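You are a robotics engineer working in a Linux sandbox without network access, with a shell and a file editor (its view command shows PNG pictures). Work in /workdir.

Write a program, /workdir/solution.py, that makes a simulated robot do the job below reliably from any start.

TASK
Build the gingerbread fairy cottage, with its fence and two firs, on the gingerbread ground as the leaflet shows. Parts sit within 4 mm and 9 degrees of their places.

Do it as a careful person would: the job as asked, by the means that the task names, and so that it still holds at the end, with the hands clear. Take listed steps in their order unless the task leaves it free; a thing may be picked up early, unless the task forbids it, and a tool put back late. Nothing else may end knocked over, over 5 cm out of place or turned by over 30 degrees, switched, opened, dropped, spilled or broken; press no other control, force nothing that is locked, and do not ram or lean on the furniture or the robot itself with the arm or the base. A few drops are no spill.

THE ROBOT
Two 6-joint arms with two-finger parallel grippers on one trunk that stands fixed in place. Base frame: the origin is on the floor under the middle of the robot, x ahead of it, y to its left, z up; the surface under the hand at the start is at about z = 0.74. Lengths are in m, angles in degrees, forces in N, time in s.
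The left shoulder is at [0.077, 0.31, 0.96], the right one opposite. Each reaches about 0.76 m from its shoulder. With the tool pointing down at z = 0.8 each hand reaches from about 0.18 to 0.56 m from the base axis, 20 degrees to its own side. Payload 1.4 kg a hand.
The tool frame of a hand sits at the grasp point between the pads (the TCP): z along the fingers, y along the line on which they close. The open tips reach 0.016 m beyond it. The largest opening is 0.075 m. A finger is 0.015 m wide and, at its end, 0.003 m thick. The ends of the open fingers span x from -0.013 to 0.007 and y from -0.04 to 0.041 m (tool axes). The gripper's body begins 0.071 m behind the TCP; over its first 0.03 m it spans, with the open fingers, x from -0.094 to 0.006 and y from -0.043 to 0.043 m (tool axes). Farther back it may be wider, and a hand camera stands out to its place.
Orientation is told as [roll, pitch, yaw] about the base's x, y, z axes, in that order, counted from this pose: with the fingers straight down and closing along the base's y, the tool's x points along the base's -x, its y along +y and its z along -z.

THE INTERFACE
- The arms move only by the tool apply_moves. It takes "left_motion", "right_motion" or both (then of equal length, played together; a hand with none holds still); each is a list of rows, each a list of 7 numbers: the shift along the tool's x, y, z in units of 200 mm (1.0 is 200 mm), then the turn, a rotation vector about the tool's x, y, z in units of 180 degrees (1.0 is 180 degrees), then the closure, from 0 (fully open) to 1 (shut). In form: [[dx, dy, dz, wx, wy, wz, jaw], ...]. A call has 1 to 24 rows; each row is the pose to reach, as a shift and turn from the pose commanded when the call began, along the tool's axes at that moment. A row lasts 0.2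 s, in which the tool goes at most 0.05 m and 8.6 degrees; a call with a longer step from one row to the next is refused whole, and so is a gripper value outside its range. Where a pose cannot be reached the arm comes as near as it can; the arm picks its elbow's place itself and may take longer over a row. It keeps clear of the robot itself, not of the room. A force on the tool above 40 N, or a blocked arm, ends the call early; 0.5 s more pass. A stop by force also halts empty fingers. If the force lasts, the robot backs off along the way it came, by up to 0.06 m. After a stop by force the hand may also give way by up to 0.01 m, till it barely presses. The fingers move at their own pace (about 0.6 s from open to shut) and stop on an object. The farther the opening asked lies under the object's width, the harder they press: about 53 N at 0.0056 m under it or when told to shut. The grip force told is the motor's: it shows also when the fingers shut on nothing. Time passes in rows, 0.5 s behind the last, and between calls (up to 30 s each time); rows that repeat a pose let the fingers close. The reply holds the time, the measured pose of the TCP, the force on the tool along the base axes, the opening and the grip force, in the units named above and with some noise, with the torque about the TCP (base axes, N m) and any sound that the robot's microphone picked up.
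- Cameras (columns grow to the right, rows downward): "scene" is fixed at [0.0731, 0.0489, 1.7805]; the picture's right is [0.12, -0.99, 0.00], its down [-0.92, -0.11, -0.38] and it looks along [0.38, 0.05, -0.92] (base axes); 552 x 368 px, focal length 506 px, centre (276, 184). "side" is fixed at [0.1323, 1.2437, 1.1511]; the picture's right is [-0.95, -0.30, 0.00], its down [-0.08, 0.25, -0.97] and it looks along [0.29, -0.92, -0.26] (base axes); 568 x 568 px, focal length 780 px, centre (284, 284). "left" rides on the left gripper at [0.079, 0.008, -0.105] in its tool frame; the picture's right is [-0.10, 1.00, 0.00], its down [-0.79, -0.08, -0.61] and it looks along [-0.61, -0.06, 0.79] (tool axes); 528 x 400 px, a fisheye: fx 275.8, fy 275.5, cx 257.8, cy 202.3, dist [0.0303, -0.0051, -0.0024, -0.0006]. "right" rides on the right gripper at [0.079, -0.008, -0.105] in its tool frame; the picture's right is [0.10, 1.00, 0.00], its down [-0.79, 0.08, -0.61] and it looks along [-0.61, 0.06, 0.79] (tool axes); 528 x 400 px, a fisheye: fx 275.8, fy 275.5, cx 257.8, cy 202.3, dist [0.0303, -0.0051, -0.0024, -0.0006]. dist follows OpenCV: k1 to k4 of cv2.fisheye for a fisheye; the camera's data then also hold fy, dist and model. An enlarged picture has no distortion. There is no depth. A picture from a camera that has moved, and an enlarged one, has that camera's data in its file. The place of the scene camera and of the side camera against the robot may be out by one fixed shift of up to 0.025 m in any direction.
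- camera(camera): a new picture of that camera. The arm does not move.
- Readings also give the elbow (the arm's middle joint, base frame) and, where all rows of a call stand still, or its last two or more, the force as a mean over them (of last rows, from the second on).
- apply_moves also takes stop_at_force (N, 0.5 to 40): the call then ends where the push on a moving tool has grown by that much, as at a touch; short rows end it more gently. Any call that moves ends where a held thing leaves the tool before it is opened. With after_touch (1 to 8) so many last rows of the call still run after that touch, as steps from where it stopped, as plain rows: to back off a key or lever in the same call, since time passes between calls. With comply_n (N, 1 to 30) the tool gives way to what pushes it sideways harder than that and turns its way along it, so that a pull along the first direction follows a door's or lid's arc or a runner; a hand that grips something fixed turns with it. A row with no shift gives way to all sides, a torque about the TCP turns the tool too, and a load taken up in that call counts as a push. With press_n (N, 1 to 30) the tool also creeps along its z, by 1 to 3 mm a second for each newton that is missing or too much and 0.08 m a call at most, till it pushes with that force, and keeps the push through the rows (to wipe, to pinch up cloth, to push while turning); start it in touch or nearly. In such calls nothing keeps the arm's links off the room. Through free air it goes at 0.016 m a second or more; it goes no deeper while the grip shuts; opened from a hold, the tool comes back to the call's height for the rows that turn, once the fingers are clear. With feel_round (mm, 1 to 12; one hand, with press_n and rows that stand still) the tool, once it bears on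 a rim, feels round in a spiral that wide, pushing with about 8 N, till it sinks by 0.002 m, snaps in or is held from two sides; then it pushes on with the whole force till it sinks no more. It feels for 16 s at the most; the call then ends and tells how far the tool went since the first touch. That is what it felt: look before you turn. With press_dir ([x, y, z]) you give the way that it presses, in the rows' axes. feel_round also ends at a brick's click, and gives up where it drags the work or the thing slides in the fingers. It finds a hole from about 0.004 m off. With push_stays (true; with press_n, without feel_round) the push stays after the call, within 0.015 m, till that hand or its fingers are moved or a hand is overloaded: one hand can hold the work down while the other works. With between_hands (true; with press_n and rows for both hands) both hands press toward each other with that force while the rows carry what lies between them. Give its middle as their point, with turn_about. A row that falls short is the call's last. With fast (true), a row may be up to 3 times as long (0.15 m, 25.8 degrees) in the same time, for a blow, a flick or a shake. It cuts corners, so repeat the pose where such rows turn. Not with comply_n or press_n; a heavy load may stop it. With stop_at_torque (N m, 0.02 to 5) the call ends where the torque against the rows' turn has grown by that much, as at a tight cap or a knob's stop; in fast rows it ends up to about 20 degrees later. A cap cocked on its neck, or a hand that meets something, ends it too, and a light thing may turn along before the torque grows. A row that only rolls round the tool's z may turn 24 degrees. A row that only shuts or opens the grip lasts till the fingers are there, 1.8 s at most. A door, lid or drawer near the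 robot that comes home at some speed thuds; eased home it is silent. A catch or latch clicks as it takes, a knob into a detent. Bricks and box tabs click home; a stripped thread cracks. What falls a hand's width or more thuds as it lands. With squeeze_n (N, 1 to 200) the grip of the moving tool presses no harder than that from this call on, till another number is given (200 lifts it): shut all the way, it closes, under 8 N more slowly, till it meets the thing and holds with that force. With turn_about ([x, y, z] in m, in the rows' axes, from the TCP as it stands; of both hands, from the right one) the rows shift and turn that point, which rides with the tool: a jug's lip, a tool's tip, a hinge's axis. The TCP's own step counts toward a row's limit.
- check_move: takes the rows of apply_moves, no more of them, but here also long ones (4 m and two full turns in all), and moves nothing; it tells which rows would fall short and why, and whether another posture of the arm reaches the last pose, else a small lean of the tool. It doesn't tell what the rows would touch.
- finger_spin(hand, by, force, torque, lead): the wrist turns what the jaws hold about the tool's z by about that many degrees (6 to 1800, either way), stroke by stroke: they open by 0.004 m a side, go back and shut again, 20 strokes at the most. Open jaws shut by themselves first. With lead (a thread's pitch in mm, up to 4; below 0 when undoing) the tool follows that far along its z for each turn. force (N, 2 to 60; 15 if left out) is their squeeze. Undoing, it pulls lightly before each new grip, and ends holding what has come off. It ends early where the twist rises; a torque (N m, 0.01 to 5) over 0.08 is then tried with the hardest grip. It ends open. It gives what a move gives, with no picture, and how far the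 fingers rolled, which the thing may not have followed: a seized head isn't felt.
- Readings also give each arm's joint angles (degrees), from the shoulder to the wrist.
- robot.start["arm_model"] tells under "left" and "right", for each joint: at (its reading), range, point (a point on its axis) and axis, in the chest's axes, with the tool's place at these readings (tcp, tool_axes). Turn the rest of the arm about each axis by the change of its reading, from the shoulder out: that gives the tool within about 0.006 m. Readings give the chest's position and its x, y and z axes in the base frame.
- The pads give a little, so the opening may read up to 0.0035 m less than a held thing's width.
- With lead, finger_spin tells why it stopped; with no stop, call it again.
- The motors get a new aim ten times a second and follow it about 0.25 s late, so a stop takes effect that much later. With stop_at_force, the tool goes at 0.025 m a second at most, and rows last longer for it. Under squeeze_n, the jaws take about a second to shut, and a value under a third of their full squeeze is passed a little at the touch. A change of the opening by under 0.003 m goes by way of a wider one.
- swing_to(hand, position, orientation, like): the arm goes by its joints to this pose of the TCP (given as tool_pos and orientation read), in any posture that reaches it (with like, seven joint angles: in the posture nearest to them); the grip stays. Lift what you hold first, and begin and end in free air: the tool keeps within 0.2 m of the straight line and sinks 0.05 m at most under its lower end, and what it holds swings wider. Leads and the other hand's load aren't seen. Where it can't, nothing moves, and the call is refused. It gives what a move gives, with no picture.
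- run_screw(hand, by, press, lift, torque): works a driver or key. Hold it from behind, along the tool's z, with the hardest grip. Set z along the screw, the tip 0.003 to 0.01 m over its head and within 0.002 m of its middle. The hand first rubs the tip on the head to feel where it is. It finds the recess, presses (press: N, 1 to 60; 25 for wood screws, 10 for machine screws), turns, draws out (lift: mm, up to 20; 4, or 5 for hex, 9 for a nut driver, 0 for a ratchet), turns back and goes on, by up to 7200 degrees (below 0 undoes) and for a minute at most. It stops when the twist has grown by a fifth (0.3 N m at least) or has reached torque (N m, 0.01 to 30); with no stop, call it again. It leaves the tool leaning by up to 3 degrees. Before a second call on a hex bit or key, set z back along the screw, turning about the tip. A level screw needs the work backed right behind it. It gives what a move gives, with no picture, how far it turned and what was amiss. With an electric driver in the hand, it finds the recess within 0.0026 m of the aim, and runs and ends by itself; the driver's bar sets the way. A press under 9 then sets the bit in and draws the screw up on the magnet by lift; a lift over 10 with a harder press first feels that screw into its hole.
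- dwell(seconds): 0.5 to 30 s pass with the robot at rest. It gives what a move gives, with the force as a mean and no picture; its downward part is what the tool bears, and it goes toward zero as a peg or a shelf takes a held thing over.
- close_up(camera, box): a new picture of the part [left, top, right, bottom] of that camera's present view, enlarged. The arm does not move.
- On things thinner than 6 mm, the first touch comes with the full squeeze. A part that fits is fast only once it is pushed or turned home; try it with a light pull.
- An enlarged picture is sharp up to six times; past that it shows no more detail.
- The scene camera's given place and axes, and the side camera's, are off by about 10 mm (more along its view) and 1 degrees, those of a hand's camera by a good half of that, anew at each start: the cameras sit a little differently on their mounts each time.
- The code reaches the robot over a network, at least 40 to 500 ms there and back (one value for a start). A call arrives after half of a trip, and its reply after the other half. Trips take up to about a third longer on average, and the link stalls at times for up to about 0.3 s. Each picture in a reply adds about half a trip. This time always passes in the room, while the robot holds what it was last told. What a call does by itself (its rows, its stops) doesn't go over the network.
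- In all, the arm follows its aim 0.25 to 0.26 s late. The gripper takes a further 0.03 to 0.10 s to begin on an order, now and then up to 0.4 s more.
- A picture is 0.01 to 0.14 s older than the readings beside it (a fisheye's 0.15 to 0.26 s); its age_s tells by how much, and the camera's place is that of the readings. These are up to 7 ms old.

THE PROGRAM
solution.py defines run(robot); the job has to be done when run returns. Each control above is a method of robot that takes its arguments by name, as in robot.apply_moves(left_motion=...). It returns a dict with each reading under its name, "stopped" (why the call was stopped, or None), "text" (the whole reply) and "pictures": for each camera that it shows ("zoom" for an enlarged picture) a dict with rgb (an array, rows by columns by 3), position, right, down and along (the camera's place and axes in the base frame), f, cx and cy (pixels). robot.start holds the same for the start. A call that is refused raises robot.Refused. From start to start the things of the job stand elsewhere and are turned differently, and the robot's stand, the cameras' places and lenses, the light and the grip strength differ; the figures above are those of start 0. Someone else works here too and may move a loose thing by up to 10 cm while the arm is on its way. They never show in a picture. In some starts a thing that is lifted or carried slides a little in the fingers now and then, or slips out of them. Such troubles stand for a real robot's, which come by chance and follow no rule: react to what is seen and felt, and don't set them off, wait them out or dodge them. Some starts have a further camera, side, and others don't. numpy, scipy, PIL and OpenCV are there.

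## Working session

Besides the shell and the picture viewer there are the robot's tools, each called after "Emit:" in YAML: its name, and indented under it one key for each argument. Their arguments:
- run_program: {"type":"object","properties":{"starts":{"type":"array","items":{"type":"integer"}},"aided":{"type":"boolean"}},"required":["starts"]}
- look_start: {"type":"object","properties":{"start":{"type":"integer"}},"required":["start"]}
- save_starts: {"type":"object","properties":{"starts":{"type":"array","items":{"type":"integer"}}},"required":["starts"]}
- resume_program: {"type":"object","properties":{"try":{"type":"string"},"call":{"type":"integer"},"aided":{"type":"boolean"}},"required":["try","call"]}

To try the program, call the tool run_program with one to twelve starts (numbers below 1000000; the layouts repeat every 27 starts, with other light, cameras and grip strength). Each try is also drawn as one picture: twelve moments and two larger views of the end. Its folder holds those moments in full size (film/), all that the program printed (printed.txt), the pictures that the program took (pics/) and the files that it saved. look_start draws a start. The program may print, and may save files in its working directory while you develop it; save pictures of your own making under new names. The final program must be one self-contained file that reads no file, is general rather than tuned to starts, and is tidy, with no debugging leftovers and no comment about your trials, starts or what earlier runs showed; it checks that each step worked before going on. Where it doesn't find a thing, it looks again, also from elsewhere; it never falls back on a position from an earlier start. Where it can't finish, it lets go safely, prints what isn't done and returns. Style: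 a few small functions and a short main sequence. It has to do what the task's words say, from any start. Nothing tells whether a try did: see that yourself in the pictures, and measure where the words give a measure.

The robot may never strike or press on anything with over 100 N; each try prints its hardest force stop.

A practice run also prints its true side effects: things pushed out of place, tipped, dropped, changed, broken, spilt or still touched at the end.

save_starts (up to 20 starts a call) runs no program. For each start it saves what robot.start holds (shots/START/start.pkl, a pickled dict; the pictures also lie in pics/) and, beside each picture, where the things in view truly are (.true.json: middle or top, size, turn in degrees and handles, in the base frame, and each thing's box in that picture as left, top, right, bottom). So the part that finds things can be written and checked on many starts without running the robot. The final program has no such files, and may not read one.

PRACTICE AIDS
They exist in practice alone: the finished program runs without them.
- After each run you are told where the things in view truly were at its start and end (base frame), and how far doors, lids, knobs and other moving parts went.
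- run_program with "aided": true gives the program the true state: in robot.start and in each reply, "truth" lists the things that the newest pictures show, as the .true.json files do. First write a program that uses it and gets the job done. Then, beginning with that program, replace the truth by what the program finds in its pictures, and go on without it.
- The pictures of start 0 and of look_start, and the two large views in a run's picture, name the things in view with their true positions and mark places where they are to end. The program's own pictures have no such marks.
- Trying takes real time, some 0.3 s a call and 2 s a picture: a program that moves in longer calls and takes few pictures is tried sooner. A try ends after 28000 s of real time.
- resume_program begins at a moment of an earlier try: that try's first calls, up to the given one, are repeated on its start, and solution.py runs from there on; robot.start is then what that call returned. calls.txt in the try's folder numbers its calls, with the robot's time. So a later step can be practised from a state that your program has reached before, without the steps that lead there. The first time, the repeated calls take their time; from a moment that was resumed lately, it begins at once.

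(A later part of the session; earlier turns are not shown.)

```bash
cd /workdir; cat src/70_grips.py; cat src/65_find.py
```

```text
# ---------------------------------------------------------------- choosing grips

HOVER = 13  # how far a part waits over the first thing that it will meet
HARSH = 32  # the cost of a way to handle a part that may well harm it
ROUND_ABOUT = {0: 4, -13: 4, 13: 4, -25: 1.5, 25: 1.5}  # leans round the roll, and how far past its axis the fingers then reach


class Grip:
    """A pose of the tool on a shape, with the width held there and how awkward it is.

    Before it grips and after it lets go, the hand has the given opening and stands back:
    along its fingers, or up the plate where it holds that by the neck.
    """

    def __init__(self, shape, T, width, cost=0.0, gap=12):
        self.T, self.width, self.cost = T, width, cost
        self.by_neck = bool(shape.necks) and abs(T[0, 1]) > 0.9 and T[1, 2] < -0.57
        self.by_horn = self.by_neck and abs(T[0, 3]) > 50  # one finger is then in the gable's slot, with little play
        self.opening = min(round(width) + (6 if self.by_horn else gap), WIDEST)
        x, y, z = put(inv(T), shape.cloud).T
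        self.out = T[1, :3] if self.by_neck else -Z
        between = (np.abs(x) < 12) & (np.abs(y) < self.opening / 2 + 5)
        self.back = 30 + 8 * self.by_horn if self.by_neck else 26 - z[between].min(initial=-6)
        self.away = T @ pose(self.out * self.back)


def twins(shape, place):
    """A place, and the same with the part turned about."""
    both = [place, place @ spin(Z if shape is ROOF else Y, 180)]
    return [T @ spin(Z, angle) for T in both for angle in ROUND_ABOUT] if shape is ROLL else both


def crowds(shape):
    """For each way in which a shape is built in: the obstacles that stand close by then, in the shape's frame."""
    items = [item for step in LEAFLET for item in step]
    for k, (other, place, _) in enumerate(items):
        for twin in twins(shape, place) if other is shape and shape in (WALL, DOOR, POINT) else ():
            points = put(inv(twin), np.concatenate([put(T, built.cloud) for built, T, _ in items[:k]]))
            yield lifted(points[(shape.distance(points) < 45) & (points[:, 1] > 25)], 0)


def face_grips(shape):
    """Fingers on both faces of a plate: for each direction the best few, and the best that fit among its neighbours.

    They cost more than grips on the edges, for they dent the plate, and a dented gable or fir stands askew.
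    The dent is least where one of the fingers' steps ends just inside the plate.
    """
    harm = 4 if shape in (WALL, FENCE, DOOR) else HARSH
    body, found, neighbours = shape.prisms[0], [], list(crowds(shape))[:2]
    x, y = (grid(np.arange(-72, 73, 3), np.arange(-66, 67, 3)) + shape.middle[:2]).T
    for angle in -120, -105, -90, -75, -60, *range(-48, 49, 8), 60, 75, 90, 105, 120:
        poses = pose(np.c_[x, y, 0 * x]) @ spin(Z, angle) @ spin(X, 90) @ shift(z=-8)
        cover = (body.rim(put(poses, grid((-6, -3, 0, 3, 6), (0,), (1, 5, 9, 13)))) < -0.5).mean(1)
        poses, cover = poses[cover > 0.6], cover[cover > 0.6]
        behind_tips = np.arange(0, 120, 2)
        depth = ((body.rim(put(poses, grid((0,), (0,), 16 - behind_tips))) < 0) * behind_tips).max(1)
        aside = np.abs(put(inv(poses), shape.middle[None])[:, 0, 0])
        cost = (angle / 50) ** 2 + aside / 25 + 4 * (1 - cover) + np.abs(depth - 22) / 12
        order = np.argsort(cost)
        order = order[depth[order] < 45]
        for flipped in poses, poses @ spin(Z, 180):
            free = order[keeps_off(hand(7), flipped[order], lifted(thin(shape.cloud, 120), 0)) > -0.1]
            chosen = []
            for k in free:
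                if len(chosen) < 3 and all(norm((poses[k] - poses[j])[:3, 3]) > 15 for j in chosen):
                    chosen.append(k)
            for crowd in neighbours if len(free) and abs(angle) < 70 else ():
                space = keeps_off(hand(19), flipped[free], crowd)
                chosen += [free[np.argmin(cost[free] + 10 / np.maximum(space, 0.1))]] * int(space.max() > 3)
            found += [Grip(shape, flipped[k], 7, cost[k] + harm, gap=9 * STRIDE - 1) for k in set(chosen)]
    return found


def crosswise_grips(shape, centre, width, depth, leans, cost, gap=12):
    """Fingers that close along y of the centre, come down its z and reach depth beyond it with their lower corner."""
    poses = {lean: spin(Y, lean) @ DOWN @ shift(z=depth - 16 - 5 * abs(np.tan(np.radians(lean)))) for lean in leans}
    return [Grip(shape, centre @ spin(Z, flip) @ T, width, cost + (lean / 35) ** 2, gap) for lean, T in poses.items() for flip in (0, 180)]


def neck_grips(shape, x, y, width):
    """Fingers that come from the top on two edges of a plate, with their lower corner in the middle of the edge."""
    centre = shift(x, y) @ spin(X, -90)
    poses = {lean: spin(Y, lean) @ DOWN @ shift(np.clip(lean / 5, -6, 6), 0, -16) for lean in range(-45, 46, 9)}
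    return [Grip(shape, centre @ spin(Z, flip) @ T, width, (lean / 35) ** 2) for lean, T in poses.items() for flip in (90, -90)]


@functools.cache
def grips(shape):
    """All ways to hold a shape."""
    if shape is ROLL:
        return [grip for along in (-40, -20, 0, 20, 40) for angle, depth in ROUND_ABOUT.items() for grip in crosswise_grips(
            shape, shift(z=along) @ spin(Z, angle) @ spin(X, -90) @ spin(Z, 90), 13, depth, range(-45, 46, 15),
            abs(along) / 25 + (angle / 12) ** 2)]
    if shape is ROOF:
        return [grip for heading in range(0, 180, 15) for grip in crosswise_grips(
            shape, shift(z=11) @ spin(Z, heading), 18, 5.5, (-41, -33, -24, -12, 0, 12, 24, 33, 41), abs(np.sin(np.radians(heading))))]
    found = face_grips(shape)
    for x, y, heading, width in shape.spans:
        for centre in shift(x, y) @ spin(X, np.array([0, 180])) @ spin(Z, heading + 90):
            cramped = shape.distance(put(centre, np.outer((1, -1), Y) * (width / 2 + 12))).min() < 0
            found += crosswise_grips(shape, centre, width, 2.5, (-40, -32, -16, 0, 16, 32, 40), 2 + cramped, 7 if cramped else 12)
    return found + [grip for neck in shape.necks for grip in neck_grips(shape, *neck)]


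def gentle(shape):
    return [grip for grip in grips(shape) if grip.cost < HARSH]


class Hold:
    """An arm with a grip, and what follows: a place to put the part in, or the hold that takes it over."""

    def __init__(self, arm, grip, cost, then=None):
        self.arm, self.grip, self.cost, self.then = arm, grip, cost, then


def strain(q):
    """How awkward joint angles are; a posture that will not do counts a hundred."""
    slack = np.minimum(ease(q), 80 - np.abs(q[..., 4] - 90))
    stretch = 7 * np.exp((37 - q[..., 2]) / 5)  # with the elbow nearly straight, a degree of it is less than a millimetre
    return np.where(slack > 3, 8 / np.maximum(slack, 3) + stretch, 100)


def holds(room, part, T, move, ways):
    """The holds that can take or leave a part at the pose T, and move it from there by that shift."""
    riders = [other for other in room.parts if other.built and part is room.ground]
    obstacles = [room.things(but=[part])] * 2 + [room.things(but=[part, *riders])] * 2
    points, found = put(T, part.shape.cloud), []
    lowest = points[:, 2].min() + (15 if np.ptp(points[:, 2]) > 45 and part.shape is not ROOF else 0)
    for opening in sorted({grip.opening for grip in ways}):
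        alike = [grip for grip in ways if grip.opening == opening]
        tool, away = T @ [grip.T for grip in alike], T @ [grip.away for grip in alike]
        too_low = put(tool, hand(opening).tips)[..., 2].min(1) < lowest - 2
        for arm in room.arms:
            q = arm.solve(np.stack([tool, away, pose(move / 2) @ tool, pose(move) @ tool], 1))
            effort = strain(q).max(1) + 100 * too_low
            chosen = np.nonzero(effort < 100)[0]
            if len(chosen):
                spaces = np.min([room.clearance(arm, q[chosen, k], obstacles[k], hand(opening)) for k in range(4)], 0)
                found += [Hold(arm, alike[k], effort[k] + 10 / space, T) for k, space in zip(chosen, spaces) if space > 2]
    return found


def cheapest(found, part):
    """The best of the holds, with more chance each time, so that one which fails is not tried for ever."""
    if not found:
        raise Trouble(f"no hand can get at the {part.shape.name}")
    part.whim = min(part.whim + 0.7, 4)
    return min(found, key=lambda hold: hold.cost + hold.grip.cost + part.whim * RANDOM.random())


def takeover(grip, goal, least=5):
    """What it costs to hand a part over from a grip to the goal's.

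    None where the hands would come too near, or squeeze it the same way, which crushes it.
    """
    between = inv(grip.T) @ goal.grip.T
    space = abs(between[1, 1]) < 0.6 and hand(grip.opening).distance(put(between, hand(goal.grip.opening).cloud)).min()
    return 4.5 + between[2, 2] + 12 / space if space > least else None


def headroom(room, part):
    """How far a part has to be raised to come free."""
    heights = np.arange(5, 100, 5)
    space = keeps_off(part.shape, pose(np.outer(heights, Z)) @ part.T, room.things(but=[part]))
    if part.built and space.min() < -2.5:
        raise Trouble(f"another part rests on the {part.shape.name}")
    return max(35, heights[space < 3].max(initial=0) + 10)


def pickups(room, part, kind=grips):
    return holds(room, part, part.T, headroom(room, part) * Z, kind(part.shape))


def landings(room, part, ways):
    """The holds that can put a part in its place."""
    return [hold for twin in twins(part.shape, part.place) for hold in holds(room, part, room.ground.T @ twin, (part.entry + HOVER) * Z, ways)]


def plan(room, part, whim=0):
    """The first of the holds that bring a part to its place, or None. whim adds chance, and weighs against the present grip."""
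    holder, plans = room.holder(part), []
    own = [holder.grip] if holder else []
    starts = {(hold.arm, hold.grip): hold.cost for hold in ([Hold(holder, own[0], 0)] if holder else pickups(room, part))}
    ways = grips(part.shape) + own
    goals = landings(room, part, ways)
    for goal in goals:
        goal.cost += 4 * whim * (goal.grip in own)
    for swaps in range(3):
        for goal in goals:
            goal.cost += goal.grip.cost + whim * RANDOM.random()
        plans += [(goal.cost + starts[goal.arm, goal.grip], goal) for goal in goals if (goal.arm, goal.grip) in starts]
        if swaps == 2 or not starts or part.shape in (ROOF, ROLL) or any(cost < 14 + 12 * swaps for cost, _ in plans):
            return min(plans, key=lambda item: item[0], default=(0, None))[1]
        best = {(goal.arm, goal.grip): goal for goal in sorted(goals, key=lambda goal: -goal.cost) if goal.grip not in own}
        takers, goals = sorted(best.values(), key=lambda goal: goal.cost), []
        for arm in room.arms:
            others = [goal for goal in takers if goal.arm is not arm]
            for grip in ways:
                choice = others[:10] + thin(others[10:], 60 if (arm, grip) in starts else 12)
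                options = [(cost + goal.cost, k) for k, goal in enumerate(choice) if (cost := takeover(grip, goal))]
                if options:
                    goals.append(Hold(arm, grip, min(options)[0], choice[min(options)[1]]))


def spare_places(part, built):
    """The places of firs that are still free, if the part can stand in them."""
    host, taken = {DOOR: FORK, FORK: FORK, POINT: POINT}.get(part.shape), [other.place for other in (part, *built)]
    return [place for step in LEAFLET for shape, place, _ in step if shape is host and not any(place is other for other in taken)]


def perch(room, part):
    """A spare place where one arm can stand a part and the other can take it on to its own place, with the cost."""
    ways, standing, before = [], copy.copy(part), part.place
    for place in spare_places(part, [other for other in room.parts if other.built]):
        standing.T, part.place = room.ground.T @ place, place
        legs = plan(room, part), plan(room, standing)
        ways += [(legs[0].cost + legs[1].cost, place)] if all(legs) else []
    part.place = before
    return min(ways, key=lambda way: way[0], default=(np.inf, None))


# ---------------------------------------------------------------- finding and measuring the parts

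PATCHES = [(560, 400), (330, 500), (330, 250), (540, -230), (330, -130), (560, -30), (560, 170), (330, -380), (560, -450)]


def masked(room, views, but=()):
    for view in views:
        view.blockers = view.hands + room.blockers(but)
    return views


def rests(shape, fallen=False):
    """The ways in which a loose thing rests: lying on the table, a board or the lawn, standing in a rack, or as it fell."""
    if shape is GROUND:
        return np.array([shift(z=LAWN)])
    if shape is ROLL:
        poses = [shift(z=z + 6.5) @ UPRIGHT for z in (TABLE, TABLE + 8, LAWN)]
    else:
        poses = [shift(z=z + 3.5) for z in (TABLE, TABLE + 8, LAWN)] + [shift(z=RACKED) @ UPRIGHT] * (0 if shape is ROOF else 4)
    if not fallen:
        return np.array(poses)
    tilted = spin(X, RANDOM.uniform(0, 70, 700) + 90 * (shape is ROLL)) @ spin(Z, RANDOM.uniform(0, 360, 700))
    tilted[:, 2, 3] = RANDOM.choice((TABLE, RACK), 700) - put(tilted, shape.cloud)[..., 2].min(1)
    return np.r_[poses * 70, tilted]


def best_pose(shape, poses, views):
    """The best pose bred from the given ones, with its rating and its agreement."""
    if not len(poses):
        return None, 0, 0
    poses, ratings = seek(shape, poses, np.full(6, 3.0), views)
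    (T,), agreement = fit([(shape, poses[0], [4] * 6, FIRM)], views, reaches=(4, 3, 2, 1.5, 1))
    return T, ratings[0], agreement.mean()


def overlaps(room, shape, T):
    """Whether a pose fills the same space as a part that is known."""
    return any(np.mean(part.shape.distance(put(inv(part.T) @ T, shape.cloud)) < 1) > 0.15 for part in room.known())


def identify(room, arm, wanted, lead, overview):
    """Looks closer at a lead, and notes which of the wanted parts it is. Tells if it is any."""
    rivals = {part.shape: part for part in wanted if part.T is None and part.shape.colour == lead.shape.colour}
    views, radius = [overview], lead.shape.radius + 35
    for least in 0.45, 0.42, 0.38:
        vantage(room, arm, [lead], lead.centre, radius, [view.T[:3, 3] for view in views[-1:]])
        views, results = masked(room, [views[-1], snap(room, arm, lead.centre, radius)]), []
        for shape, part in rivals.items():
            poses = guesses(views[-1], shape, rests(shape, room.handled))
            poses = np.r_[poses[norm(put(poses, shape.middle[None])[:, 0] - lead.centre) < 50], [lead.T] * 20]
            T, rating, agreement = best_pose(shape, poses, views)
            results.append((rating * (not overlaps(room, shape, T)), agreement, part, T))
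        rating, agreement, part, T = max(results, key=lambda result: result[0] * result[1])
        if rating * agreement > least and agreement > 0.4:
            room.found(part, T)
            return True
        if rating < 0.7:
            break
        lead = Part(part.shape, T)
    return False


def follow_leads(room, arm, wanted, overview, least):
    """Looks closer at whatever in the overview resembles a wanted part with at least that rating and agreement."""
    for shape in dict.fromkeys(part.shape for part in wanted):
        mistaken = []
        while any(part.T is None and part.shape is shape for part in wanted) and len(mistaken) < 3:
            overview.blockers = overview.hands + room.blockers() + mistaken
            T, *merits = best_pose(shape, guesses(overview, shape, rests(shape, room.handled)), [overview])
            if np.any(np.less(merits, least)):
                break
            if not identify(room, arm, wanted, Part(shape, T), overview):
                mistaken.append((shape, T))


def search(room, wanted, patches):
    """Looks over the patches of the table, each time round from another side and less choosily, until all are found."""
    for heading, least in (0, (0.8, 0.3)), (60, (0.7, 0.15)), (-60, (0.6, 0)):
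        for x, y in patches:
            arm = room.free_arm(y)
            with contextlib.suppress(Trouble):
                follow_leads(room, arm, wanted, overlook(room, arm, np.array([x, y, LAWN]), 200, heading), least)
            if all(part.T is not None for part in wanted):
                return
    raise Trouble("not to be found: " + ", ".join(part.shape.name for part in wanted if part.T is None))


def level(T):
    """The pose of the ground, made to lie flat on the table."""
    return shift(T[0, 3], T[1, 3], LAWN) @ spin(Z, np.degrees(np.arctan2(T[1, 0], T[0, 0])))


def doubt(part):
    """How far a part may be from where it is presumed, along and about its own axes."""
    return (6, 6, 2, 0.12, 0.12, 3) if part.shape is GROUND else (6, 6, 6, 4, 4, 4)


def seek_nearby(part, views):
    """A fresh guess at a part's pose. The icing of the ground and of a roof also fits one line off, so that is tried as well."""
    middle, spread = pose(part.shape.middle), (25, 25, 2, 1, 1, 4) if part.shape is GROUND else 9
    about = part.T @ middle @ nudge(RANDOM.normal(size=(20000, 6)) * spread) @ inv(middle)
    T = seek(part.shape, about, np.full(6, 3.0), views)[0][0]
    if part.shape is GROUND:
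        rivals = [level(T), *level(part.T) @ pose(grid((0, 12, -12), (0, 12, -12), (0,)))]
    elif part.shape is ROOF:
        rivals = [T, *part.T @ pose(grid((0, 1, -1), (0, 1, -1)) @ ((13, 13, 0), (13, -13, 0)))]
    else:
        return T
    return max(rivals, key=lambda T: fit([(part.shape, T, doubt(part), FIRM)], views, reaches=(5, 4, 3, 2, 1))[1].sum())


def measure(room, parts, views):
    """Fits the parts, with the ground last, to the views as the last camera sees them. Tells if all agree.

    What agrees poorly is sought anew nearby. Ground and roofs have to agree well for that, as their like lines half fit one another.
    """
    poses, views = [level(part.T) if part is room.ground else part.T for part in parts], masked(room, views, but=parts)
    results = []
    for again in True, False:
        fitted, agreement = fit([(part.shape, T, doubt(part), part.squash) for part, T in zip(parts, poses)], views)
        second, best = np.sort(agreement)[:, -2:].T[[0, -1]]
        if min(best) > (0.4 if len(views) < 3 else 0.32) and min(second) > 0.2:
            results.append((agreement.sum(), fitted))
        doubted = (best < [{GROUND: 0.62, ROOF: 0.56}.get(part.shape, 0.4) for part in parts]) | (second < 0.2)
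        if not (again and doubted.any()):
            break
        poses = [seek_nearby(part, views) if poor else T for part, T, poor in zip(parts, poses, doubted)]
    for part, T in zip(parts[::-1], max(results, key=lambda result: result[0])[1][::-1]) if results else ():
        room.found(part, T)
    return bool(results)


def scene(room, part):
    """The middle and the radius of a ball that takes in a part over its place, and enough of the ground."""
    lower = 45 * (part.shape is ROLL)
    return (part.centre + put(room.ground.T @ part.place, part.shape.middle[None])[0]) / 2 - lower * Z, part.shape.radius + 46 + lower


def examine(room, arm, parts, views, least=1, wanted=lambda: True):
    """Measures the parts in at least so many views; the arm adds pictures from new places until they show what is wanted."""
    while not (len(views) >= least and measure(room, parts, views) and wanted()):
        if len(views) == least + 2:
            return False
        target, radius = scene(room, parts[0]) if len(parts) > 1 else (parts[0].centre, parts[0].shape.radius + 23)
        vantage(room, arm, parts, target, radius, [view.T[:3, 3] for view in views])
        views.insert(0, snap(room, arm, target, radius))
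    return True


def locate_ground(room):
    """Measures the ground, and looks for it if it has been moved. Gives the views that show it."""
    arm, views = room.free_arm(room.ground.T[1, 3]), []
    if examine(room, arm, [room.ground], views):
        return views
    for heading in 0, 60, -60, 30, -30:
        view = overlook(room, arm, room.ground.T[:3, 3], 240, heading)
        seen = sight_ground(room, view, None)
        if seen is not None:
            room.found(room.ground, view.T @ seen)
            return [view]
    raise Trouble("the ground is not to be found")


def search_again(room, part):
    """Searches for a part that is not where it was, and for the loose ones round it, which may have gone with it."""
    spot = part.centre[:2]
    last = {other: other.T for other in room.known() if other is part or
            not other.built and not room.holder(other) and norm(other.centre[:2] - spot) < 190}
    for other in last:
        other.T = None
    with contextlib.suppress(Trouble):
        patches = sorted([tuple(spot)] + PATCHES, key=lambda patch: norm(patch - spot))
        search(room, list(last), patches[:2] if part.built else patches)
    missing = [other for other in last if other.T is None]
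    for other in missing:
        other.T = last[other]
    if part in missing:
        raise Trouble(f"the {part.shape.name} is not to be found")


def locate(room, part):
    """Measures a part that no hand holds, with the ground if it stands on it. Gives the views that show it."""
    for again in False, True:
        if again:
            search_again(room, part)
        on_ground = norm(part.centre - put(room.ground.T @ part.place, part.shape.middle[None])[0]) < 35
        parts, views = [part] + [room.ground] * bool(on_ground), []
        arm = room.free_arm(part.centre[1])
        if examine(room, arm, parts, views, least=len(parts)):
            if on_ground and not seated(room, part):  # a second opinion, before a hand is laid on the cottage
                examine(room, arm, parts, views, least=len(views) + 1)
            return views
    raise Trouble(f"the {part.shape.name} cannot be made out")


def marble(room, spot):
    """Points on the marble boards round a spot of the table; they are bluer than the wood, and about as bright."""
    view = overlook(room, room.free_arm(spot[1]), spot, 200, 0)
    points = spot + grid(range(-70, 151, 8), range(-170, 171, 8), (0,))
    layers = sample(cv2.GaussianBlur(view.layers, (0, 0), 3), view.pixels(put(inv(view.T), points))[None])[0]
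    shown = (layers[:, 2] > np.percentile(layers[:, 2], 70) - 0.2) & in_sight(view.T[:3, 3], points, view.hands + room.blockers())
    warmth = layers[shown, :2].sum(1)
    return points[shown][warmth < np.percentile(warmth, 70) - 0.24]


def points_on(parts):
    return np.concatenate([put(part.T, thin(part.shape.cloud, 60)) for part in parts] + [np.zeros((0, 3))])


def survey(room):
    """Finds all the parts, and notes the racks, the boards and how far the table is sure to reach."""
    search(room, room.parts, PATCHES)
    room.fence_off_leaflet()
    room.racks = points_on(part for part in room.parts if part.shape not in (ROOF, ROLL))
    room.boards = points_on(part for part in room.parts if part.shape in (ROOF, ROLL) and not part.on_table)
    borne = np.r_[points_on([room.ground]), room.racks, room.boards, [part.centre for part in room.parts]][:, :2]
    room.table, front = (borne.min(0), borne.max(0)), points_on([room.ground, *room.parts])[:, 0].min()
    for side in 1, -1:
        with contextlib.suppress(Trouble):
            room.boards = np.r_[room.boards, marble(room, np.array([front + 90, room.ground.T[1, 3] + 200 * side, TABLE + 8]))]
    room.handled = True
```

```bash
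cd /workdir; cat src/50_room.py src/60_look.py; cat dev/log.py dev/st.py dev/resume.py lg mk.sh; ls runs | tail -12
```

```text
# ---------------------------------------------------------------- moving among the things

REST = np.array([-35, -10, 85, 80, 90, -30.0])
MARGIN = 18  # how far an arm keeps from things on its way
GUARDED = np.array([(x, side * y, z) for x, y, z in ((-4, 30, 4), (-6, 49, -53), (-87, 50, -64), (88, 0, -126), (-33, 45, -30))
                    for side in (1, -1)])  # points of the hand that the robot keeps 30 mm off its stand


class Part:
    """A thing with its pose T, which is None while it is not found, and the place and entry that it is given."""

    def __init__(self, shape, T=None):
        self.shape, self.T, self.squash = shape, T, FIRM
        self.place, self.entry, self.built, self.whim = None, 0, False, 0

    @property
    def centre(self):
        return put(self.T, self.shape.middle[None])[0]

    @property
    def racked(self):
        return self.T[2, 1] > 0.95 and self.shape is not ROLL and not self.built

    @property
    def on_table(self):
        return put(self.T, self.shape.cloud)[:, 2].min() < TABLE + 4


def keeps_off(shape, poses, obstacles):
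    """How far a shape keeps from the obstacles in each of its poses, up to 40 mm."""
    middles = put(poses, shape.middle[None])[:, 0]
    reach = shape.radius + 40 + obstacles[:, 3]
    close = box_distance(obstacles[:, :3], middles.min(0), middles.max(0)) < reach
    obstacles, reach = obstacles[close], reach[close]
    which, point = np.nonzero(norm(obstacles[:, :3] - middles[:, None]) < reach)
    local = np.einsum("ni,nij->nj", obstacles[point, :3] - poses[which, :3, 3], poses[which, :3, :3])
    least = np.full(len(poses), 40.0)
    np.minimum.at(least, which, shape.distance(local) - obstacles[point, 3])
    return least


def leg(a, b):
    return np.linspace(a, b, int(np.abs(b - a).max() / 2) + 2)


def connect(start, goal, advance):
    """Postures that lead from start to goal, or None: trees grow from both ends, with less and less margin, until they meet."""
    trees, target = ([[start]], [[goal]]), goal
    for turn in range(600):
        for tree in trees[::(-1) ** turn]:
            branch = min(tree, key=lambda branch: norm(branch[-1] - target))
            target = advance(branch[-1], target, max(MARGIN - turn / 25, MARGIN / 2))
            tree.append(branch + [target])
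        if np.array_equal(trees[0][-1][-1], trees[1][-1][-1]):
            return trees[0][-1] + trees[1][-1][-2::-1]
        aloft = RANDOM.uniform(0.3, min(0.8 + turn / 10, 3)) * RANDOM.normal((0, -14, -3, 6, 0, 0), (8, 10, 12, 10, 10, 10))
        target = np.clip(start + np.clip(RANDOM.uniform(-0.3, 1.3), 0, 1) * (goal - start) + aloft, *(LIMITS + (8, -8)).T)
    return None


class Room:
    """The two arms and what is known to stand about."""

    def __init__(self, robot):
        self.arms = Arm(robot, "left"), Arm(robot, "right")
        self.ground, self.parts = Part(GROUND), [Part(shape) for step in LEAFLET for shape, _, _ in step]
        self.leaflet = self.racks = self.boards = np.zeros((0, 3))  # points on them
        self.table = None  # the corners of the part of it that is known
        self.handled = False  # from then on parts may be dented, or lie as they fell

    @property
    def floor(self):
        """Nothing unknown stands higher than this."""
        lost = [part.shape for part in self.parts if part.T is None and part.shape not in (ROOF, ROLL)]
        return max([LAWN + 7] + [RACK + shape.cloud[:, 1].max() for shape in lost])

    def fence_off_leaflet(self):
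        """Notes the nearest place where the leaflet can stand, leaning back behind the ground and the parts."""
        y, up = grid(self.ground.T[1, 3] + np.arange(-250, 451, 20), np.arange(0, 270, 20)).T
        foot = put(self.ground.T, grid((-160, 160), (-110, 110), (0,)))[:, 0].max() + 10 + 0 * y
        for part in self.known():
            foot = np.maximum(foot, (np.abs(y - part.centre[1]) < 150) * (put(part.T, part.shape.cloud)[:, 0].max() + 40))
        self.leaflet = np.c_[foot + 0.45 * up, y, TABLE + up]

    def other(self, arm):
        return self.arms[arm is self.arms[0]]

    def free_arm(self, y):
        """The arm for that side of the table, or the other if it holds something."""
        arm = self.arms[int(y < 40)]
        return self.other(arm) if arm.load else arm

    def holder(self, part):
        return next((arm for arm in self.arms if arm.load is part), None)

    def known(self, but=()):
        return [part for part in self.parts if part.T is not None and part not in but]

    def blockers(self, but=()):
        return [(part.shape, part.T) for part in (self.ground, *self.parts) if part.T is not None and part not in but]

    def found(self, part, T):
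        """Notes a part's pose. What is built moves with the ground."""
        if part is self.ground and part.T is not None:
            for other in self.known():
                other.T = T @ inv(part.T) @ other.T if other.built else other.T
        if part.shape is ROLL and not self.holder(part):
            T = T @ spin(Z, np.degrees(np.arctan2(-T[2, 0], T[2, 1])))
        part.T = T
        if self.holder(part):
            self.holder(part).grasp = inv(T) @ self.holder(part).T

    def things(self, but=()):
        """Points on the things to keep off, each with a radius."""
        return lifted(np.concatenate([self.leaflet] + [put(part.T, part.shape.cloud) for part in self.known(but)]), 0)

    def limbs(self, arm):
        """The same for an arm, as it stands and where it is bound."""
        poses = np.r_[[arm.T], arm.bound]
        return np.r_[lifted(put(poses, arm.hand.cloud).reshape(-1, 3), 0), lifted(arm.balls(arm.solve(poses)).reshape(-1, 3), 72)]

    def obstacles(self, arm):
        return np.r_[self.things(but=[arm.load]), self.limbs(self.other(arm))]

    def clearance(self, arm, q, obstacles, at_work=None):
        """How far the arm and its load keep from the obstacles, the table and the trunk, at each of the joint angles.

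        Given a hand at_work, it is told for that hand without a load, and the fingertips may go low.
        """
        T, balls, gripper = arm.tool(q), arm.balls(q), at_work or arm.hand
        least, outer = keeps_off(gripper, T, obstacles), [gripper.corners] + ([] if at_work else [gripper.tips])
        if arm.load and not at_work:
            outer.append(put(inv(arm.grasp), thin(arm.load.shape.cloud, 80)))
            least = np.minimum(least, keeps_off(arm.load.shape, T @ inv(arm.grasp), obstacles))
        x, y, z = np.moveaxis(put(T, np.concatenate(outer)), -1, 0)
        least = np.minimum(least, np.min([z - self.floor, x - 70, np.hypot(x - 70, np.abs(y) - 300) - 60, np.maximum(x - 150, z - 920)], (0, -1)))
        x, _, z = np.moveaxis(put(arm.told(q), GUARDED), -1, 0)
        least = np.minimum(least, np.hypot(np.maximum(x - 150, 0), np.maximum(z - 847, 0)).min(-1) - 34)
        least = np.minimum(least, balls[..., 2].min(-1) - 45 - self.floor)
        high = obstacles[obstacles[:, 2] > 830]
        high = np.r_[high[high[:, 3] > 0], thin(high, 150)]
        return np.minimum(least, (norm(balls[:, :, None] - high[:, :3]) - high[:, 3]).min((1, 2), initial=999) - 50)

    def route(self, arm, goal):
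        """Joint angles that lead clear of everything to the goal, or None. Near its ends the way may be as tight as they are."""
        ends, obstacles = np.array([arm.aim, goal]), self.obstacles(arm)
        tight = self.clearance(arm, ends, obstacles) - 2

        def advance(a, b, margin):
            """How far the arm gets from a towards b."""
            path = leg(a, b)
            needed = np.minimum(margin, (tight + norm(path[:, None] - ends) * margin / 36).min(1))
            for k in range(0, len(path), 12):
                blocked = self.clearance(arm, path[k:k + 12], obstacles) < needed[k:k + 12]
                if blocked.any():
                    return path[max(k + blocked.argmax() - 3, 0)]
            return b

        ways = connect(*ends, advance)
        if ways is None:
            return None
        ways, path = [*np.linspace(ways[:-1], ways[1:], 3, endpoint=False, axis=1).reshape(-1, 6), goal], []
        while len(ways) > 1:
            k = next((k for k in range(len(ways) - 1, 1, -1) if advance(ways[0], ways[k], MARGIN) is ways[k]), 1)
            path, ways = [*path, *leg(ways[0], ways[k])], ways[k:]

    def travel(self, arm, goal, rest=0):
        path = self.route(arm, goal)
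        other = self.other(arm)
        if path is None and not other.load:
            self.park(other)
            path = self.route(arm, goal)
        if path is None:
            raise Trouble(f"no free way for the {arm.name} arm")
        arm.follow(path, rest=rest)

    def park(self, arm):
        if norm(arm.aim - REST) > 1:
            path = self.route(arm, REST)
            if path is None:
                raise Trouble(f"no free way back for the {arm.name} arm")
            arm.follow(path)

    def stands(self, arm, target, near, far, count=5000):
        """Random postures from which the arm's camera sees the target clear of its fingers, and the camera's places."""
        heading, dip, roll, up, aside = RANDOM.uniform((0, 95, 0, -24, -22), (360, 180, 360, -12, 22), (count, 5)).T
        camera = (pose(target) @ spin(Z, heading) @ spin(Y, dip) @ pose(np.outer(-RANDOM.uniform(near, far, count), Z))
                  @ spin(Z, roll) @ spin(X, up) @ spin(Y, aside))
        q = arm.solve(camera @ inv(arm.mount))
        fine = (ease(q) > 6) & (np.abs(q[:, 4] - 90) < 65)
        return q[fine], camera[fine, :3, 3]


# ---------------------------------------------------------------- looking

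def snap(room, arm, target, radius):
    picture, hands = arm.photo(target, radius), [(hand(round(each.width)), each.T) for each in room.arms]
    return View(picture, arm.T @ arm.mount, target, hands, DENTED if room.handled else COLOURS, arm.cast)


def rows_between(q, others):
    """Roughly how many rows the way between postures takes."""
    return np.abs((others - q) / (5, 5, 6, 8, 8, 8)).max(-1)


def free_stands(room, arm, target, near, far, count=120):
    """Postures that see the target and are clear of everything, the nearest first, with the camera's places."""
    for farther in 1, 1.4, 2:
        q, eyes = room.stands(arm, target, near, far * farther)
        order = np.argsort(rows_between(arm.q, q) + RANDOM.exponential(12, len(q)))[:round(count * farther ** 2)]
        order = order[room.clearance(arm, q[order], room.obstacles(arm)) > 25] if len(q) else order
        if len(order):
            return q[order], eyes[order]
    raise Trouble(f"the {arm.name} camera finds no place to look from")


def overlook(room, arm, target, radius, heading):
    """A picture of a patch of the table, steeply from above and as nearly as can be along the heading."""
    q, eyes = free_stands(room, arm, target, 1.5 * radius, 2.3 * radius, 300)
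    astray = np.degrees(np.arccos(unit(eyes - target) @ (spin(Z, heading) @ spin(Y, -35))[:3, 2]))
    room.travel(arm, q[np.argmax(norm(eyes - target) / radius * 20 - astray - rows_between(arm.q, q) / 3)], rest=1)
    return snap(room, arm, target, radius)


def vantage(room, arm, parts, target, radius, eyes_before=()):
    """Moves the camera to where it tells most about the parts, beyond what earlier pictures tell."""
    q, eyes = free_stands(room, arm, target, max(170, 2.2 * radius), max(330, 3.5 * radius), 200)
    other = room.other(arm)
    blockers = room.blockers(but=parts) + [(part.shape, part.T) for part in parts] + [(other.hand, other.T)]
    told = np.array([[insight(part.shape, part.T, eye, blockers, target, radius) for part in parts] for eye in [*eyes_before, *thin(eyes, 45)]])
    merit = np.linalg.slogdet(0.3 * np.eye(6) + told[:len(eyes_before)].sum(0) + told[len(eyes_before):])[1].sum(1)
    q = thin(q, 45)
    room.travel(arm, q[np.argmax(merit - 0.04 * rows_between(arm.q, q))], rest=1)


def calibrate(room, sightings):
    """Finds the ground's pose, and each arm's joint offsets, camera mount and base, that explain the sightings."""
    first = room.ground.T
    usual = np.r_[0, 0.6, np.zeros(14), -0.55, 0]
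    leeway = np.r_[0.7, 0.5, 0.6, 4, 3, 3.5, 5, 5, 9, 0.5, 0.5, 0.5, 20, 10, 5, 0.5, 0.4, 0.1]

    def errors(numbers):
        T = room.ground.T = first @ nudge(numbers[36:])
        rows = [numbers[:36], [(T[2, 3] - LAWN) / 0.5], T[:2, 2] / 0.002]
        for arm, own in zip(room.arms, usual + leeway * numbers[:36].reshape(2, 18)):
            foot = shift(60, 300 * arm.side, 960)
            arm.offset, arm.mount, arm.base = own[:6], arm.told_mount @ nudge(own[6:12]), foot @ nudge(own[12:]) @ inv(foot)
            rows.append((arm.tool(REST) - arm.told(REST))[:3, 3] / 6)
            if sightings[arm]:
                q, seen = map(np.array, zip(*sightings[arm]))
                rows.append((gap(T, arm.tool(q) @ arm.mount @ seen) / np.repeat([0.7, 0.15], 3)).ravel())
        return np.concatenate(rows)

    errors(least_squares(errors, np.zeros(42), loss="soft_l1", f_scale=2).x)


def glimpse(robot):
    """Roughly where the fixed camera sees the ground; failing that, the middle of the table."""
    middle, picture = np.array([460, 50, LAWN]), robot.camera(camera="scene")["pictures"]["scene"]
    view = View(picture, camera_pose(picture), middle)
    T, rating, _ = best_pose(GROUND, guesses(view, GROUND, rests(GROUND)), [view])
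    return np.r_[T[:2, 3], LAWN] if rating > 0.6 else middle


def sight_ground(room, view, rough):
    """The ground's pose in the camera's frame, or None. rough is how unsure it is, from 0 to 1, or None for anywhere."""
    best, seen = 0.5, None
    for _ in range(3):
        if room.ground.T is None or rough is None:
            poses = guesses(view, GROUND, rests(GROUND))
        else:
            poses = room.ground.T @ nudge(RANDOM.normal(size=(8000, 6)) * (30, 30, 10, 2, 2, 3) * rough)
        for T in seek(GROUND, poses, np.array([6, 6, 10, 2, 2, 3]), [view])[0][:2] if len(poses) and best < 0.65 else ():
            (T,), agreement = fit([(GROUND, T, (30, 30, 30, 6, 6, 6), FIRM)], [view], reaches=(8, 6, 4, 3, 2, 1.5, 1, 1))
            if agreement.min() > best:
                best, seen = agreement.min(), inv(view.T) @ T
    return seen


def colour_cast(view, seen):
    """How the lawn's colour differs from the usual, in a view that shows the ground at the pose seen."""
    layers = sample(view.layers, view.pixels(put(seen, grid(range(-120, 121, 10), range(-80, 81, 10), (0,))))[None])[0]
    return np.median(layers[likeness(layers, COLOURS["lawn"]) > 0.1, :2], 0) - COLOURS["lawn"][:2]


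def learn_arms(room, lead):
    """Finds the ground, and from how it looks in several postures learns where the hands and cameras truly are, and how they see."""
    sightings = {arm: [] for arm in room.arms}
    for arm in room.arms:
        for look in range(20):
            target = lead + RANDOM.normal(size=3) * (12, 12, 0) * look if room.ground.T is None else room.ground.T[:3, 3]
            rough = 0.4 if sightings[arm] else 1
            q, _ = free_stands(room, arm, target, 280, 420, 300)
            novelty = np.min([norm((q - old) * (1, 1, 1, 1, 1, 0.6)) for old, _ in sightings[arm] + [(arm.q, 0)]], 0)
            room.travel(arm, q[np.argmax(novelty * bool(look) - rows_between(arm.q, q))], rest=1)
            view = snap(room, arm, target, 160 + 50 * rough)
            seen = sight_ground(room, view, rough)
            if seen is not None:
                sightings[arm].append((arm.q, seen))
                arm.cast += colour_cast(view, seen)
                room.ground.T = view.T @ seen if room.ground.T is None else room.ground.T
                calibrate(room, sightings)
                room.fence_off_leaflet()
            if len(sightings[arm]) == 6:
                break
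        else:
            raise Trouble("the ground is not to be found")
        room.park(arm)


import sys
np.set_printoptions(precision=1, suppress=True, linewidth=200)
_log = open('log.txt', 'w'); _ms = open('meas.pkl', 'wb'); SPY = None; ROOM = None
def L(*a): print(f'{SPY.n:4d} {SPY.t:6.0f} cpu{time.process_time():4.0f}', *a, file=_log, flush=True)
def wrap(owner, name, after):
    old = owner[name] if isinstance(owner, dict) else getattr(owner, name)
    def new(*a, **k):
        try: r = old(*a, **k)
        except Trouble as e: L(name, 'TROUBLE', e); raise
        after(r, *a, **k); return r
    owner.__setitem__(name, new) if isinstance(owner, dict) else setattr(owner, name, new)
G_ = globals()
def state(room):
    return dict(arms=[{k: getattr(a, k) for k in ('offset', 'cast', 'base', 'mount', 'told_mount', 'aim', 'q', 'opening', 'width', 'grasp', 'lens')} for a in room.arms],
                loads=[room.parts.index(a.load) if a.load else None for a in room.arms], ground=room.ground.T, parts=[{k: v for k, v in vars(p).items() if k not in ('shape', 'th')} for p in room.parts], colours=room.handled, leaflet=room.leaflet, racks=room.racks, boards=room.boards, table=room.table)
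def restore(room, s):
    for a, d, k in zip(room.arms, s['arms'], s['loads']): a.__dict__.update(d); a.load = None if k is None else room.parts[k]
    room.ground.T, room.leaflet = s['ground'], s['leaflet']
    room.handled = s['colours'] is True or isinstance(s['colours'], dict) and s['colours'] == DENTED
    for p, e in zip(room.parts, s['parts']):
        vars(p).update(e)
        if p.place is not None: p.place = next(pl for st in LEAFLET for _, pl, _ in st if np.allclose(pl, p.place))
    if 'table' in s: room.racks, room.boards, room.table = s['racks'], s['boards'], s['table']
    elif room.parts[0].T is not None:
        room.racks = points_on(Part(next(p.shape for p in room.parts if p.shape.name == n), T) for n, T in s['racks']); e = points_on([room.ground, *room.parts])[:, :2]; e = np.r_[e, room.racks[:, :2]]; room.table = e.min(0), e.max(0)
def keep(room, tag): L('STATE', tag); pickle.dump(state(room), open(f'state{SPY.n}.pkl', 'wb'))
def _snap(v, room, arm, *a): v.call = SPY.n; v.truth = SPY.truth
wrap(G_, 'snap', _snap)
_LASTFIT = [None]
wrap(G_, 'fit', lambda r, *a, **k: _LASTFIT.__setitem__(0, r))
_measure = measure
def measure(room, parts, views, **k):
    before = [p.T for p in parts]; ok = _measure(room, parts, views, **k); ag = _LASTFIT[0][1]
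    L('measure', ok, [v.call for v in views], *[f'{p.shape.name} {np.array2string(a, precision=2)} moved {gap(b @ pose(p.shape.middle), p.T @ pose(p.shape.middle))}' for p, b, a in zip(parts, before, ag)])
    pickle.dump(dict(n=SPY.n, ok=ok, names=[p.shape.name for p in parts], before=before, squash=[p.squash for p in parts], after=[p.T for p in parts], views=[(v.call, v.T, v.range, [(getattr(s, 'name', None) or s.opening, T) for s, T in v.blockers]) for v in views]), _ms); _ms.flush()
    return ok
wrap(G_, 'best_pose', lambda r, shape, poses, views: r[1] > 0.8 and r[2] > .25 and L(' pose', shape.name, [getattr(v, 'call', 0) for v in views], put(r[0], shape.middle[None])[0], f'{r[1]:.2f} {r[2]:.2f}'))
wrap(G_, 'identify', lambda r, room, arm, wanted, lead, views: L('identify', lead.shape.name, r, 'left', sum(p.T is None for p in wanted)))
def _plan(h, room, part, *a, **k):
    if room is not ROOM: return
    t = ''
    while isinstance(h, Hold): g = h.grip; t += f' {h.arm.name} w{g.width:.0f} tips {put(g.T, np.array([[0, 0, 16]]))[0]} z {np.array2string(g.T[:3, 2], precision=2)} cost {h.cost:.1f};'; h = h.then
    L('plan', part.shape.name, t)
wrap(G_, 'plan', _plan)
wrap(Arm, 'stroke', lambda r, arm, start, end, beyond, trim: L(f'  stroke passed {r[0]:.1f} sq {arm.width:.1f}/{arm.squeeze:.0f}', 'load' if arm.load else 'tool', gap(end @ inv(arm.grasp), arm.load.T) if arm.load else gap(end, arm.T), 'F', SPY.last[arm.name + '_contact_force']))
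for _n in ('push_home', 'start_in', 'lay_on'):
    wrap(G_, _n, lambda r, *a, _n=_n: (lambda arm, part, goal, *_: L('  ' + _n, r, gap(goal, part.T), 'F', SPY.last[arm.name + '_contact_force']))(*a[_n == 'start_in':]))
def _seated(r, room, part):
    off = offset(room, part, part.shape.middle)
    if norm(off[:3]) < 60: L('seated', part.shape.name, r, off)
wrap(G_, 'seated', _seated)
wrap(G_, 'straighten', lambda r, room, part, v: L('straightened', part.shape.name))
wrap(G_, 'best_pull', lambda r, room, *a: L('pull', r, room.ground.T[:2, 3], round(np.degrees(np.arctan2(room.ground.T[1, 0], room.ground.T[0, 0])))))
wrap(G_, 'bring_near', lambda r, room, **k: keep(room, 'drawn'))
wrap(G_, 'tow', lambda r, room, riders, ways, pull, v: L('towed', riders[0].shape.name, pull, riders[0].centre, [a.q - a.aim for a in room.arms]))
wrap(G_, 'let_go', lambda r, room, arm, g: L('  let_go', arm.name, round(arm.opening)))
for _n in ('approach', 'meeting', 'vantage', 'locate_ground', 'search_again', 'set_down'): wrap(G_, _n, lambda *a, **k: None)
def true_errors():
    things = [(t, *truth_pose(t)) for t in SPY.truth or ()]; G = [T for t, s, T in things if s is GROUND]; out = []
    for t, s, T in things if G else ():
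        if s is None or s is GROUND: continue
        c = put(inv(G[0]), np.array([t['centre']]) * 1e3)[0]
        off = min((c - put(p, s.middle[None])[0] for step in LEAFLET for sh, p, _ in step if sh is s), key=norm)
        if norm(off) < 40: out.append(f"{s.name[:4]}{np.array2string(off, precision=0)}t{t['tilt']}")
    return ' '.join(out)
wrap(G_, 'carry_in', lambda r, room, part, *a, **k: L('TRUE', true_errors()))
wrap(G_, 'build', lambda r, room, part, **k: keep(room, ('checked ' if k else 'built ') + part.shape.name))
wrap(Arm, 'clasp', lambda r, arm, w, f: L(f'  clasp {w:.0f} -> {arm.width:.1f}', SPY.last[arm.name + '_finger_force']))
wrap(G_, 'survey', lambda r, room: keep(room, 'surveyed'))
wrap(G_, 'learn_arms', lambda r, room, lead: (keep(room, 'learnt'), L([a.cast.round(2).tolist() for a in room.arms], [(a.offset, gap(a.told_mount, a.mount)) for a in room.arms])))
_init = Room.__init__
def _roominit(self, robot):
    global ROOM
    _init(self, robot); ROOM = self
Room.__init__ = _roominit
_run = run
def run(robot):
    global SPY
    SPY = Spy(robot)
    try: _run(SPY)
    except Enough: pass
    except Exception: traceback.print_exc(file=sys.stdout)
    L('end'); print(f'end t={SPY.t:.0f} calls={SPY.n} cpu={time.process_time():.0f} built={sum(p.built for p in ROOM.parts)}', true_errors())
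class Enough(Exception): pass
MAXT = [16]; _print = print
def print(*a, **k):
    _print(*a, **k)
    if 'trying again' in str(a[0]):
        L('RETRY', *a); MAXT[0] -= 1
        if not MAXT[0] or SPY.t > 2600: raise Enough
from fake import *
import collections
np.set_printoptions(precision=1,suppress=True,linewidth=220)
def room_at(run,call):
    s=pickle.load(open(f'/workdir/runs/{run}/state{call}.pkl','rb'));room=M.Room(Fake(0))
    for a,d,k in zip(room.arms,s['arms'],s['loads']): a.__dict__.update(d);a.load=None if k is None else room.parts[k]
    room.ground.T,room.leaflet,room.handled=s['ground'],s['leaflet'],s['colours'] is True or s['colours']==DENTED
    for p,e in zip(room.parts,s['parts']):
        vars(p).update(e)
        if p.place is not None: p.place=next(pl for st in LEAFLET for _,pl,_ in st if np.allclose(pl,p.place))
    if 'table' in s: room.racks,room.boards,room.table=s['racks'],s['boards'],s['table']
    return room
def view_at(room,C,n,target):
    p=pic(C[n]);arm=room.arms[C[n][1]['camera']=='right'];arm.load=None;arm.note(camera_pose(p)@inv(arm.told_mount))
    v=View(p,arm.T@arm.mount,np.array(target),[(hand(75),arm.T)],DENTED if room.handled else COLOURS);v.rgb=p['rgb'];return v
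def replay(run,call,held=None):
    "room at a call: last state, then measured poses, arms as read; held=(arm index, part index, clasp call)"
    import glob
    st=max(n for n in(int(f.split('state')[-1][:-4]) for f in glob.glob(f'/workdir/runs/{run}/state*.pkl')) if n<=call)
    room=room_at(run,st);C=[];f=open(f'/workdir/runs/{run}/calls.pkl','rb')
    for n in range(call+1):
        name,kw,d=pickle.load(f);d.pop('pictures');C.append(d)
    def arms_at(n):
        d=next(d for d in C[n::-1] if 'left_width' in d)
        for a in room.arms: a.read(d);a.aim=a.q;a.opening=a.width
    f=open(f'/workdir/runs/{run}/meas.pkl','rb');ms=[]
    while True:
        try: m=pickle.load(f)
        except EOFError: break
        if st<m['n']<=call and m['ok']: ms.append(m)
    if held:
        arm,part=room.arms[held[0]],room.parts[held[1]]
        m=[m for m in ms if m['names'][0]==part.shape.name][-1];arms_at(max(held[2],m['n']));part.T=m['after'][0];arm.load,arm.grasp=part,inv(part.T)@arm.T
    arms_at(call);return room
_s = pickle.load(open(f'/workdir/runs/{RESUME[0]}/state{RESUME[1]}.pkl', 'rb'))
_first = pickle.load(open(f'/workdir/runs/{RESUME[0]}/calls.pkl', 'rb'))[2]
_init2 = Room.__init__
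def _init3(self, robot):
    robot.n = RESUME[1]
    robot.start = {**_first, **robot.start, 'truth': _first.get('truth'), 'pictures': {n: a['lens'] for n, a in zip(('left', 'right'), _s['arms'])}}
    _init2(self, robot); restore(self, _s)
Room.__init__ = _init3
def learn_arms(room, lead): pass
def glimpse(robot): pass
if _s['parts'][0]['T'] is not None:
    def survey(room): pass
if _s['parts'][0]['place'] is not None:
    def allot(room): pass
    def bring_near(room): pass
    for _p in _s['parts']:
        _p['place'] = next(pl for st in LEAFLET for _, pl, _ in st if np.allclose(pl, _p['place']))
#!/bin/bash
# lg run [from-pattern]
sed -n "/${2:-STATE surveyed}/,\$p" /workdir/runs/$1/log.txt | sed 's/cpu *[0-9]* //; s/  */ /g; s/\[ /[/g; s/ \]/]/g; s/-0\. /0 /g; s/\. / /g' | cut -c1-${3:-150}
#!/bin/bash
cd /workdir; ./build.sh dev/rec.py dev/log.py "$@"; cd dev; python3 smoke.py 2>&1 | tail -5
046_start41
047_start41
048_start41
049_start41
050_start110
050_start21
050_start22
050_start23
050_start24
050_start68
050_start73
050_start87
```

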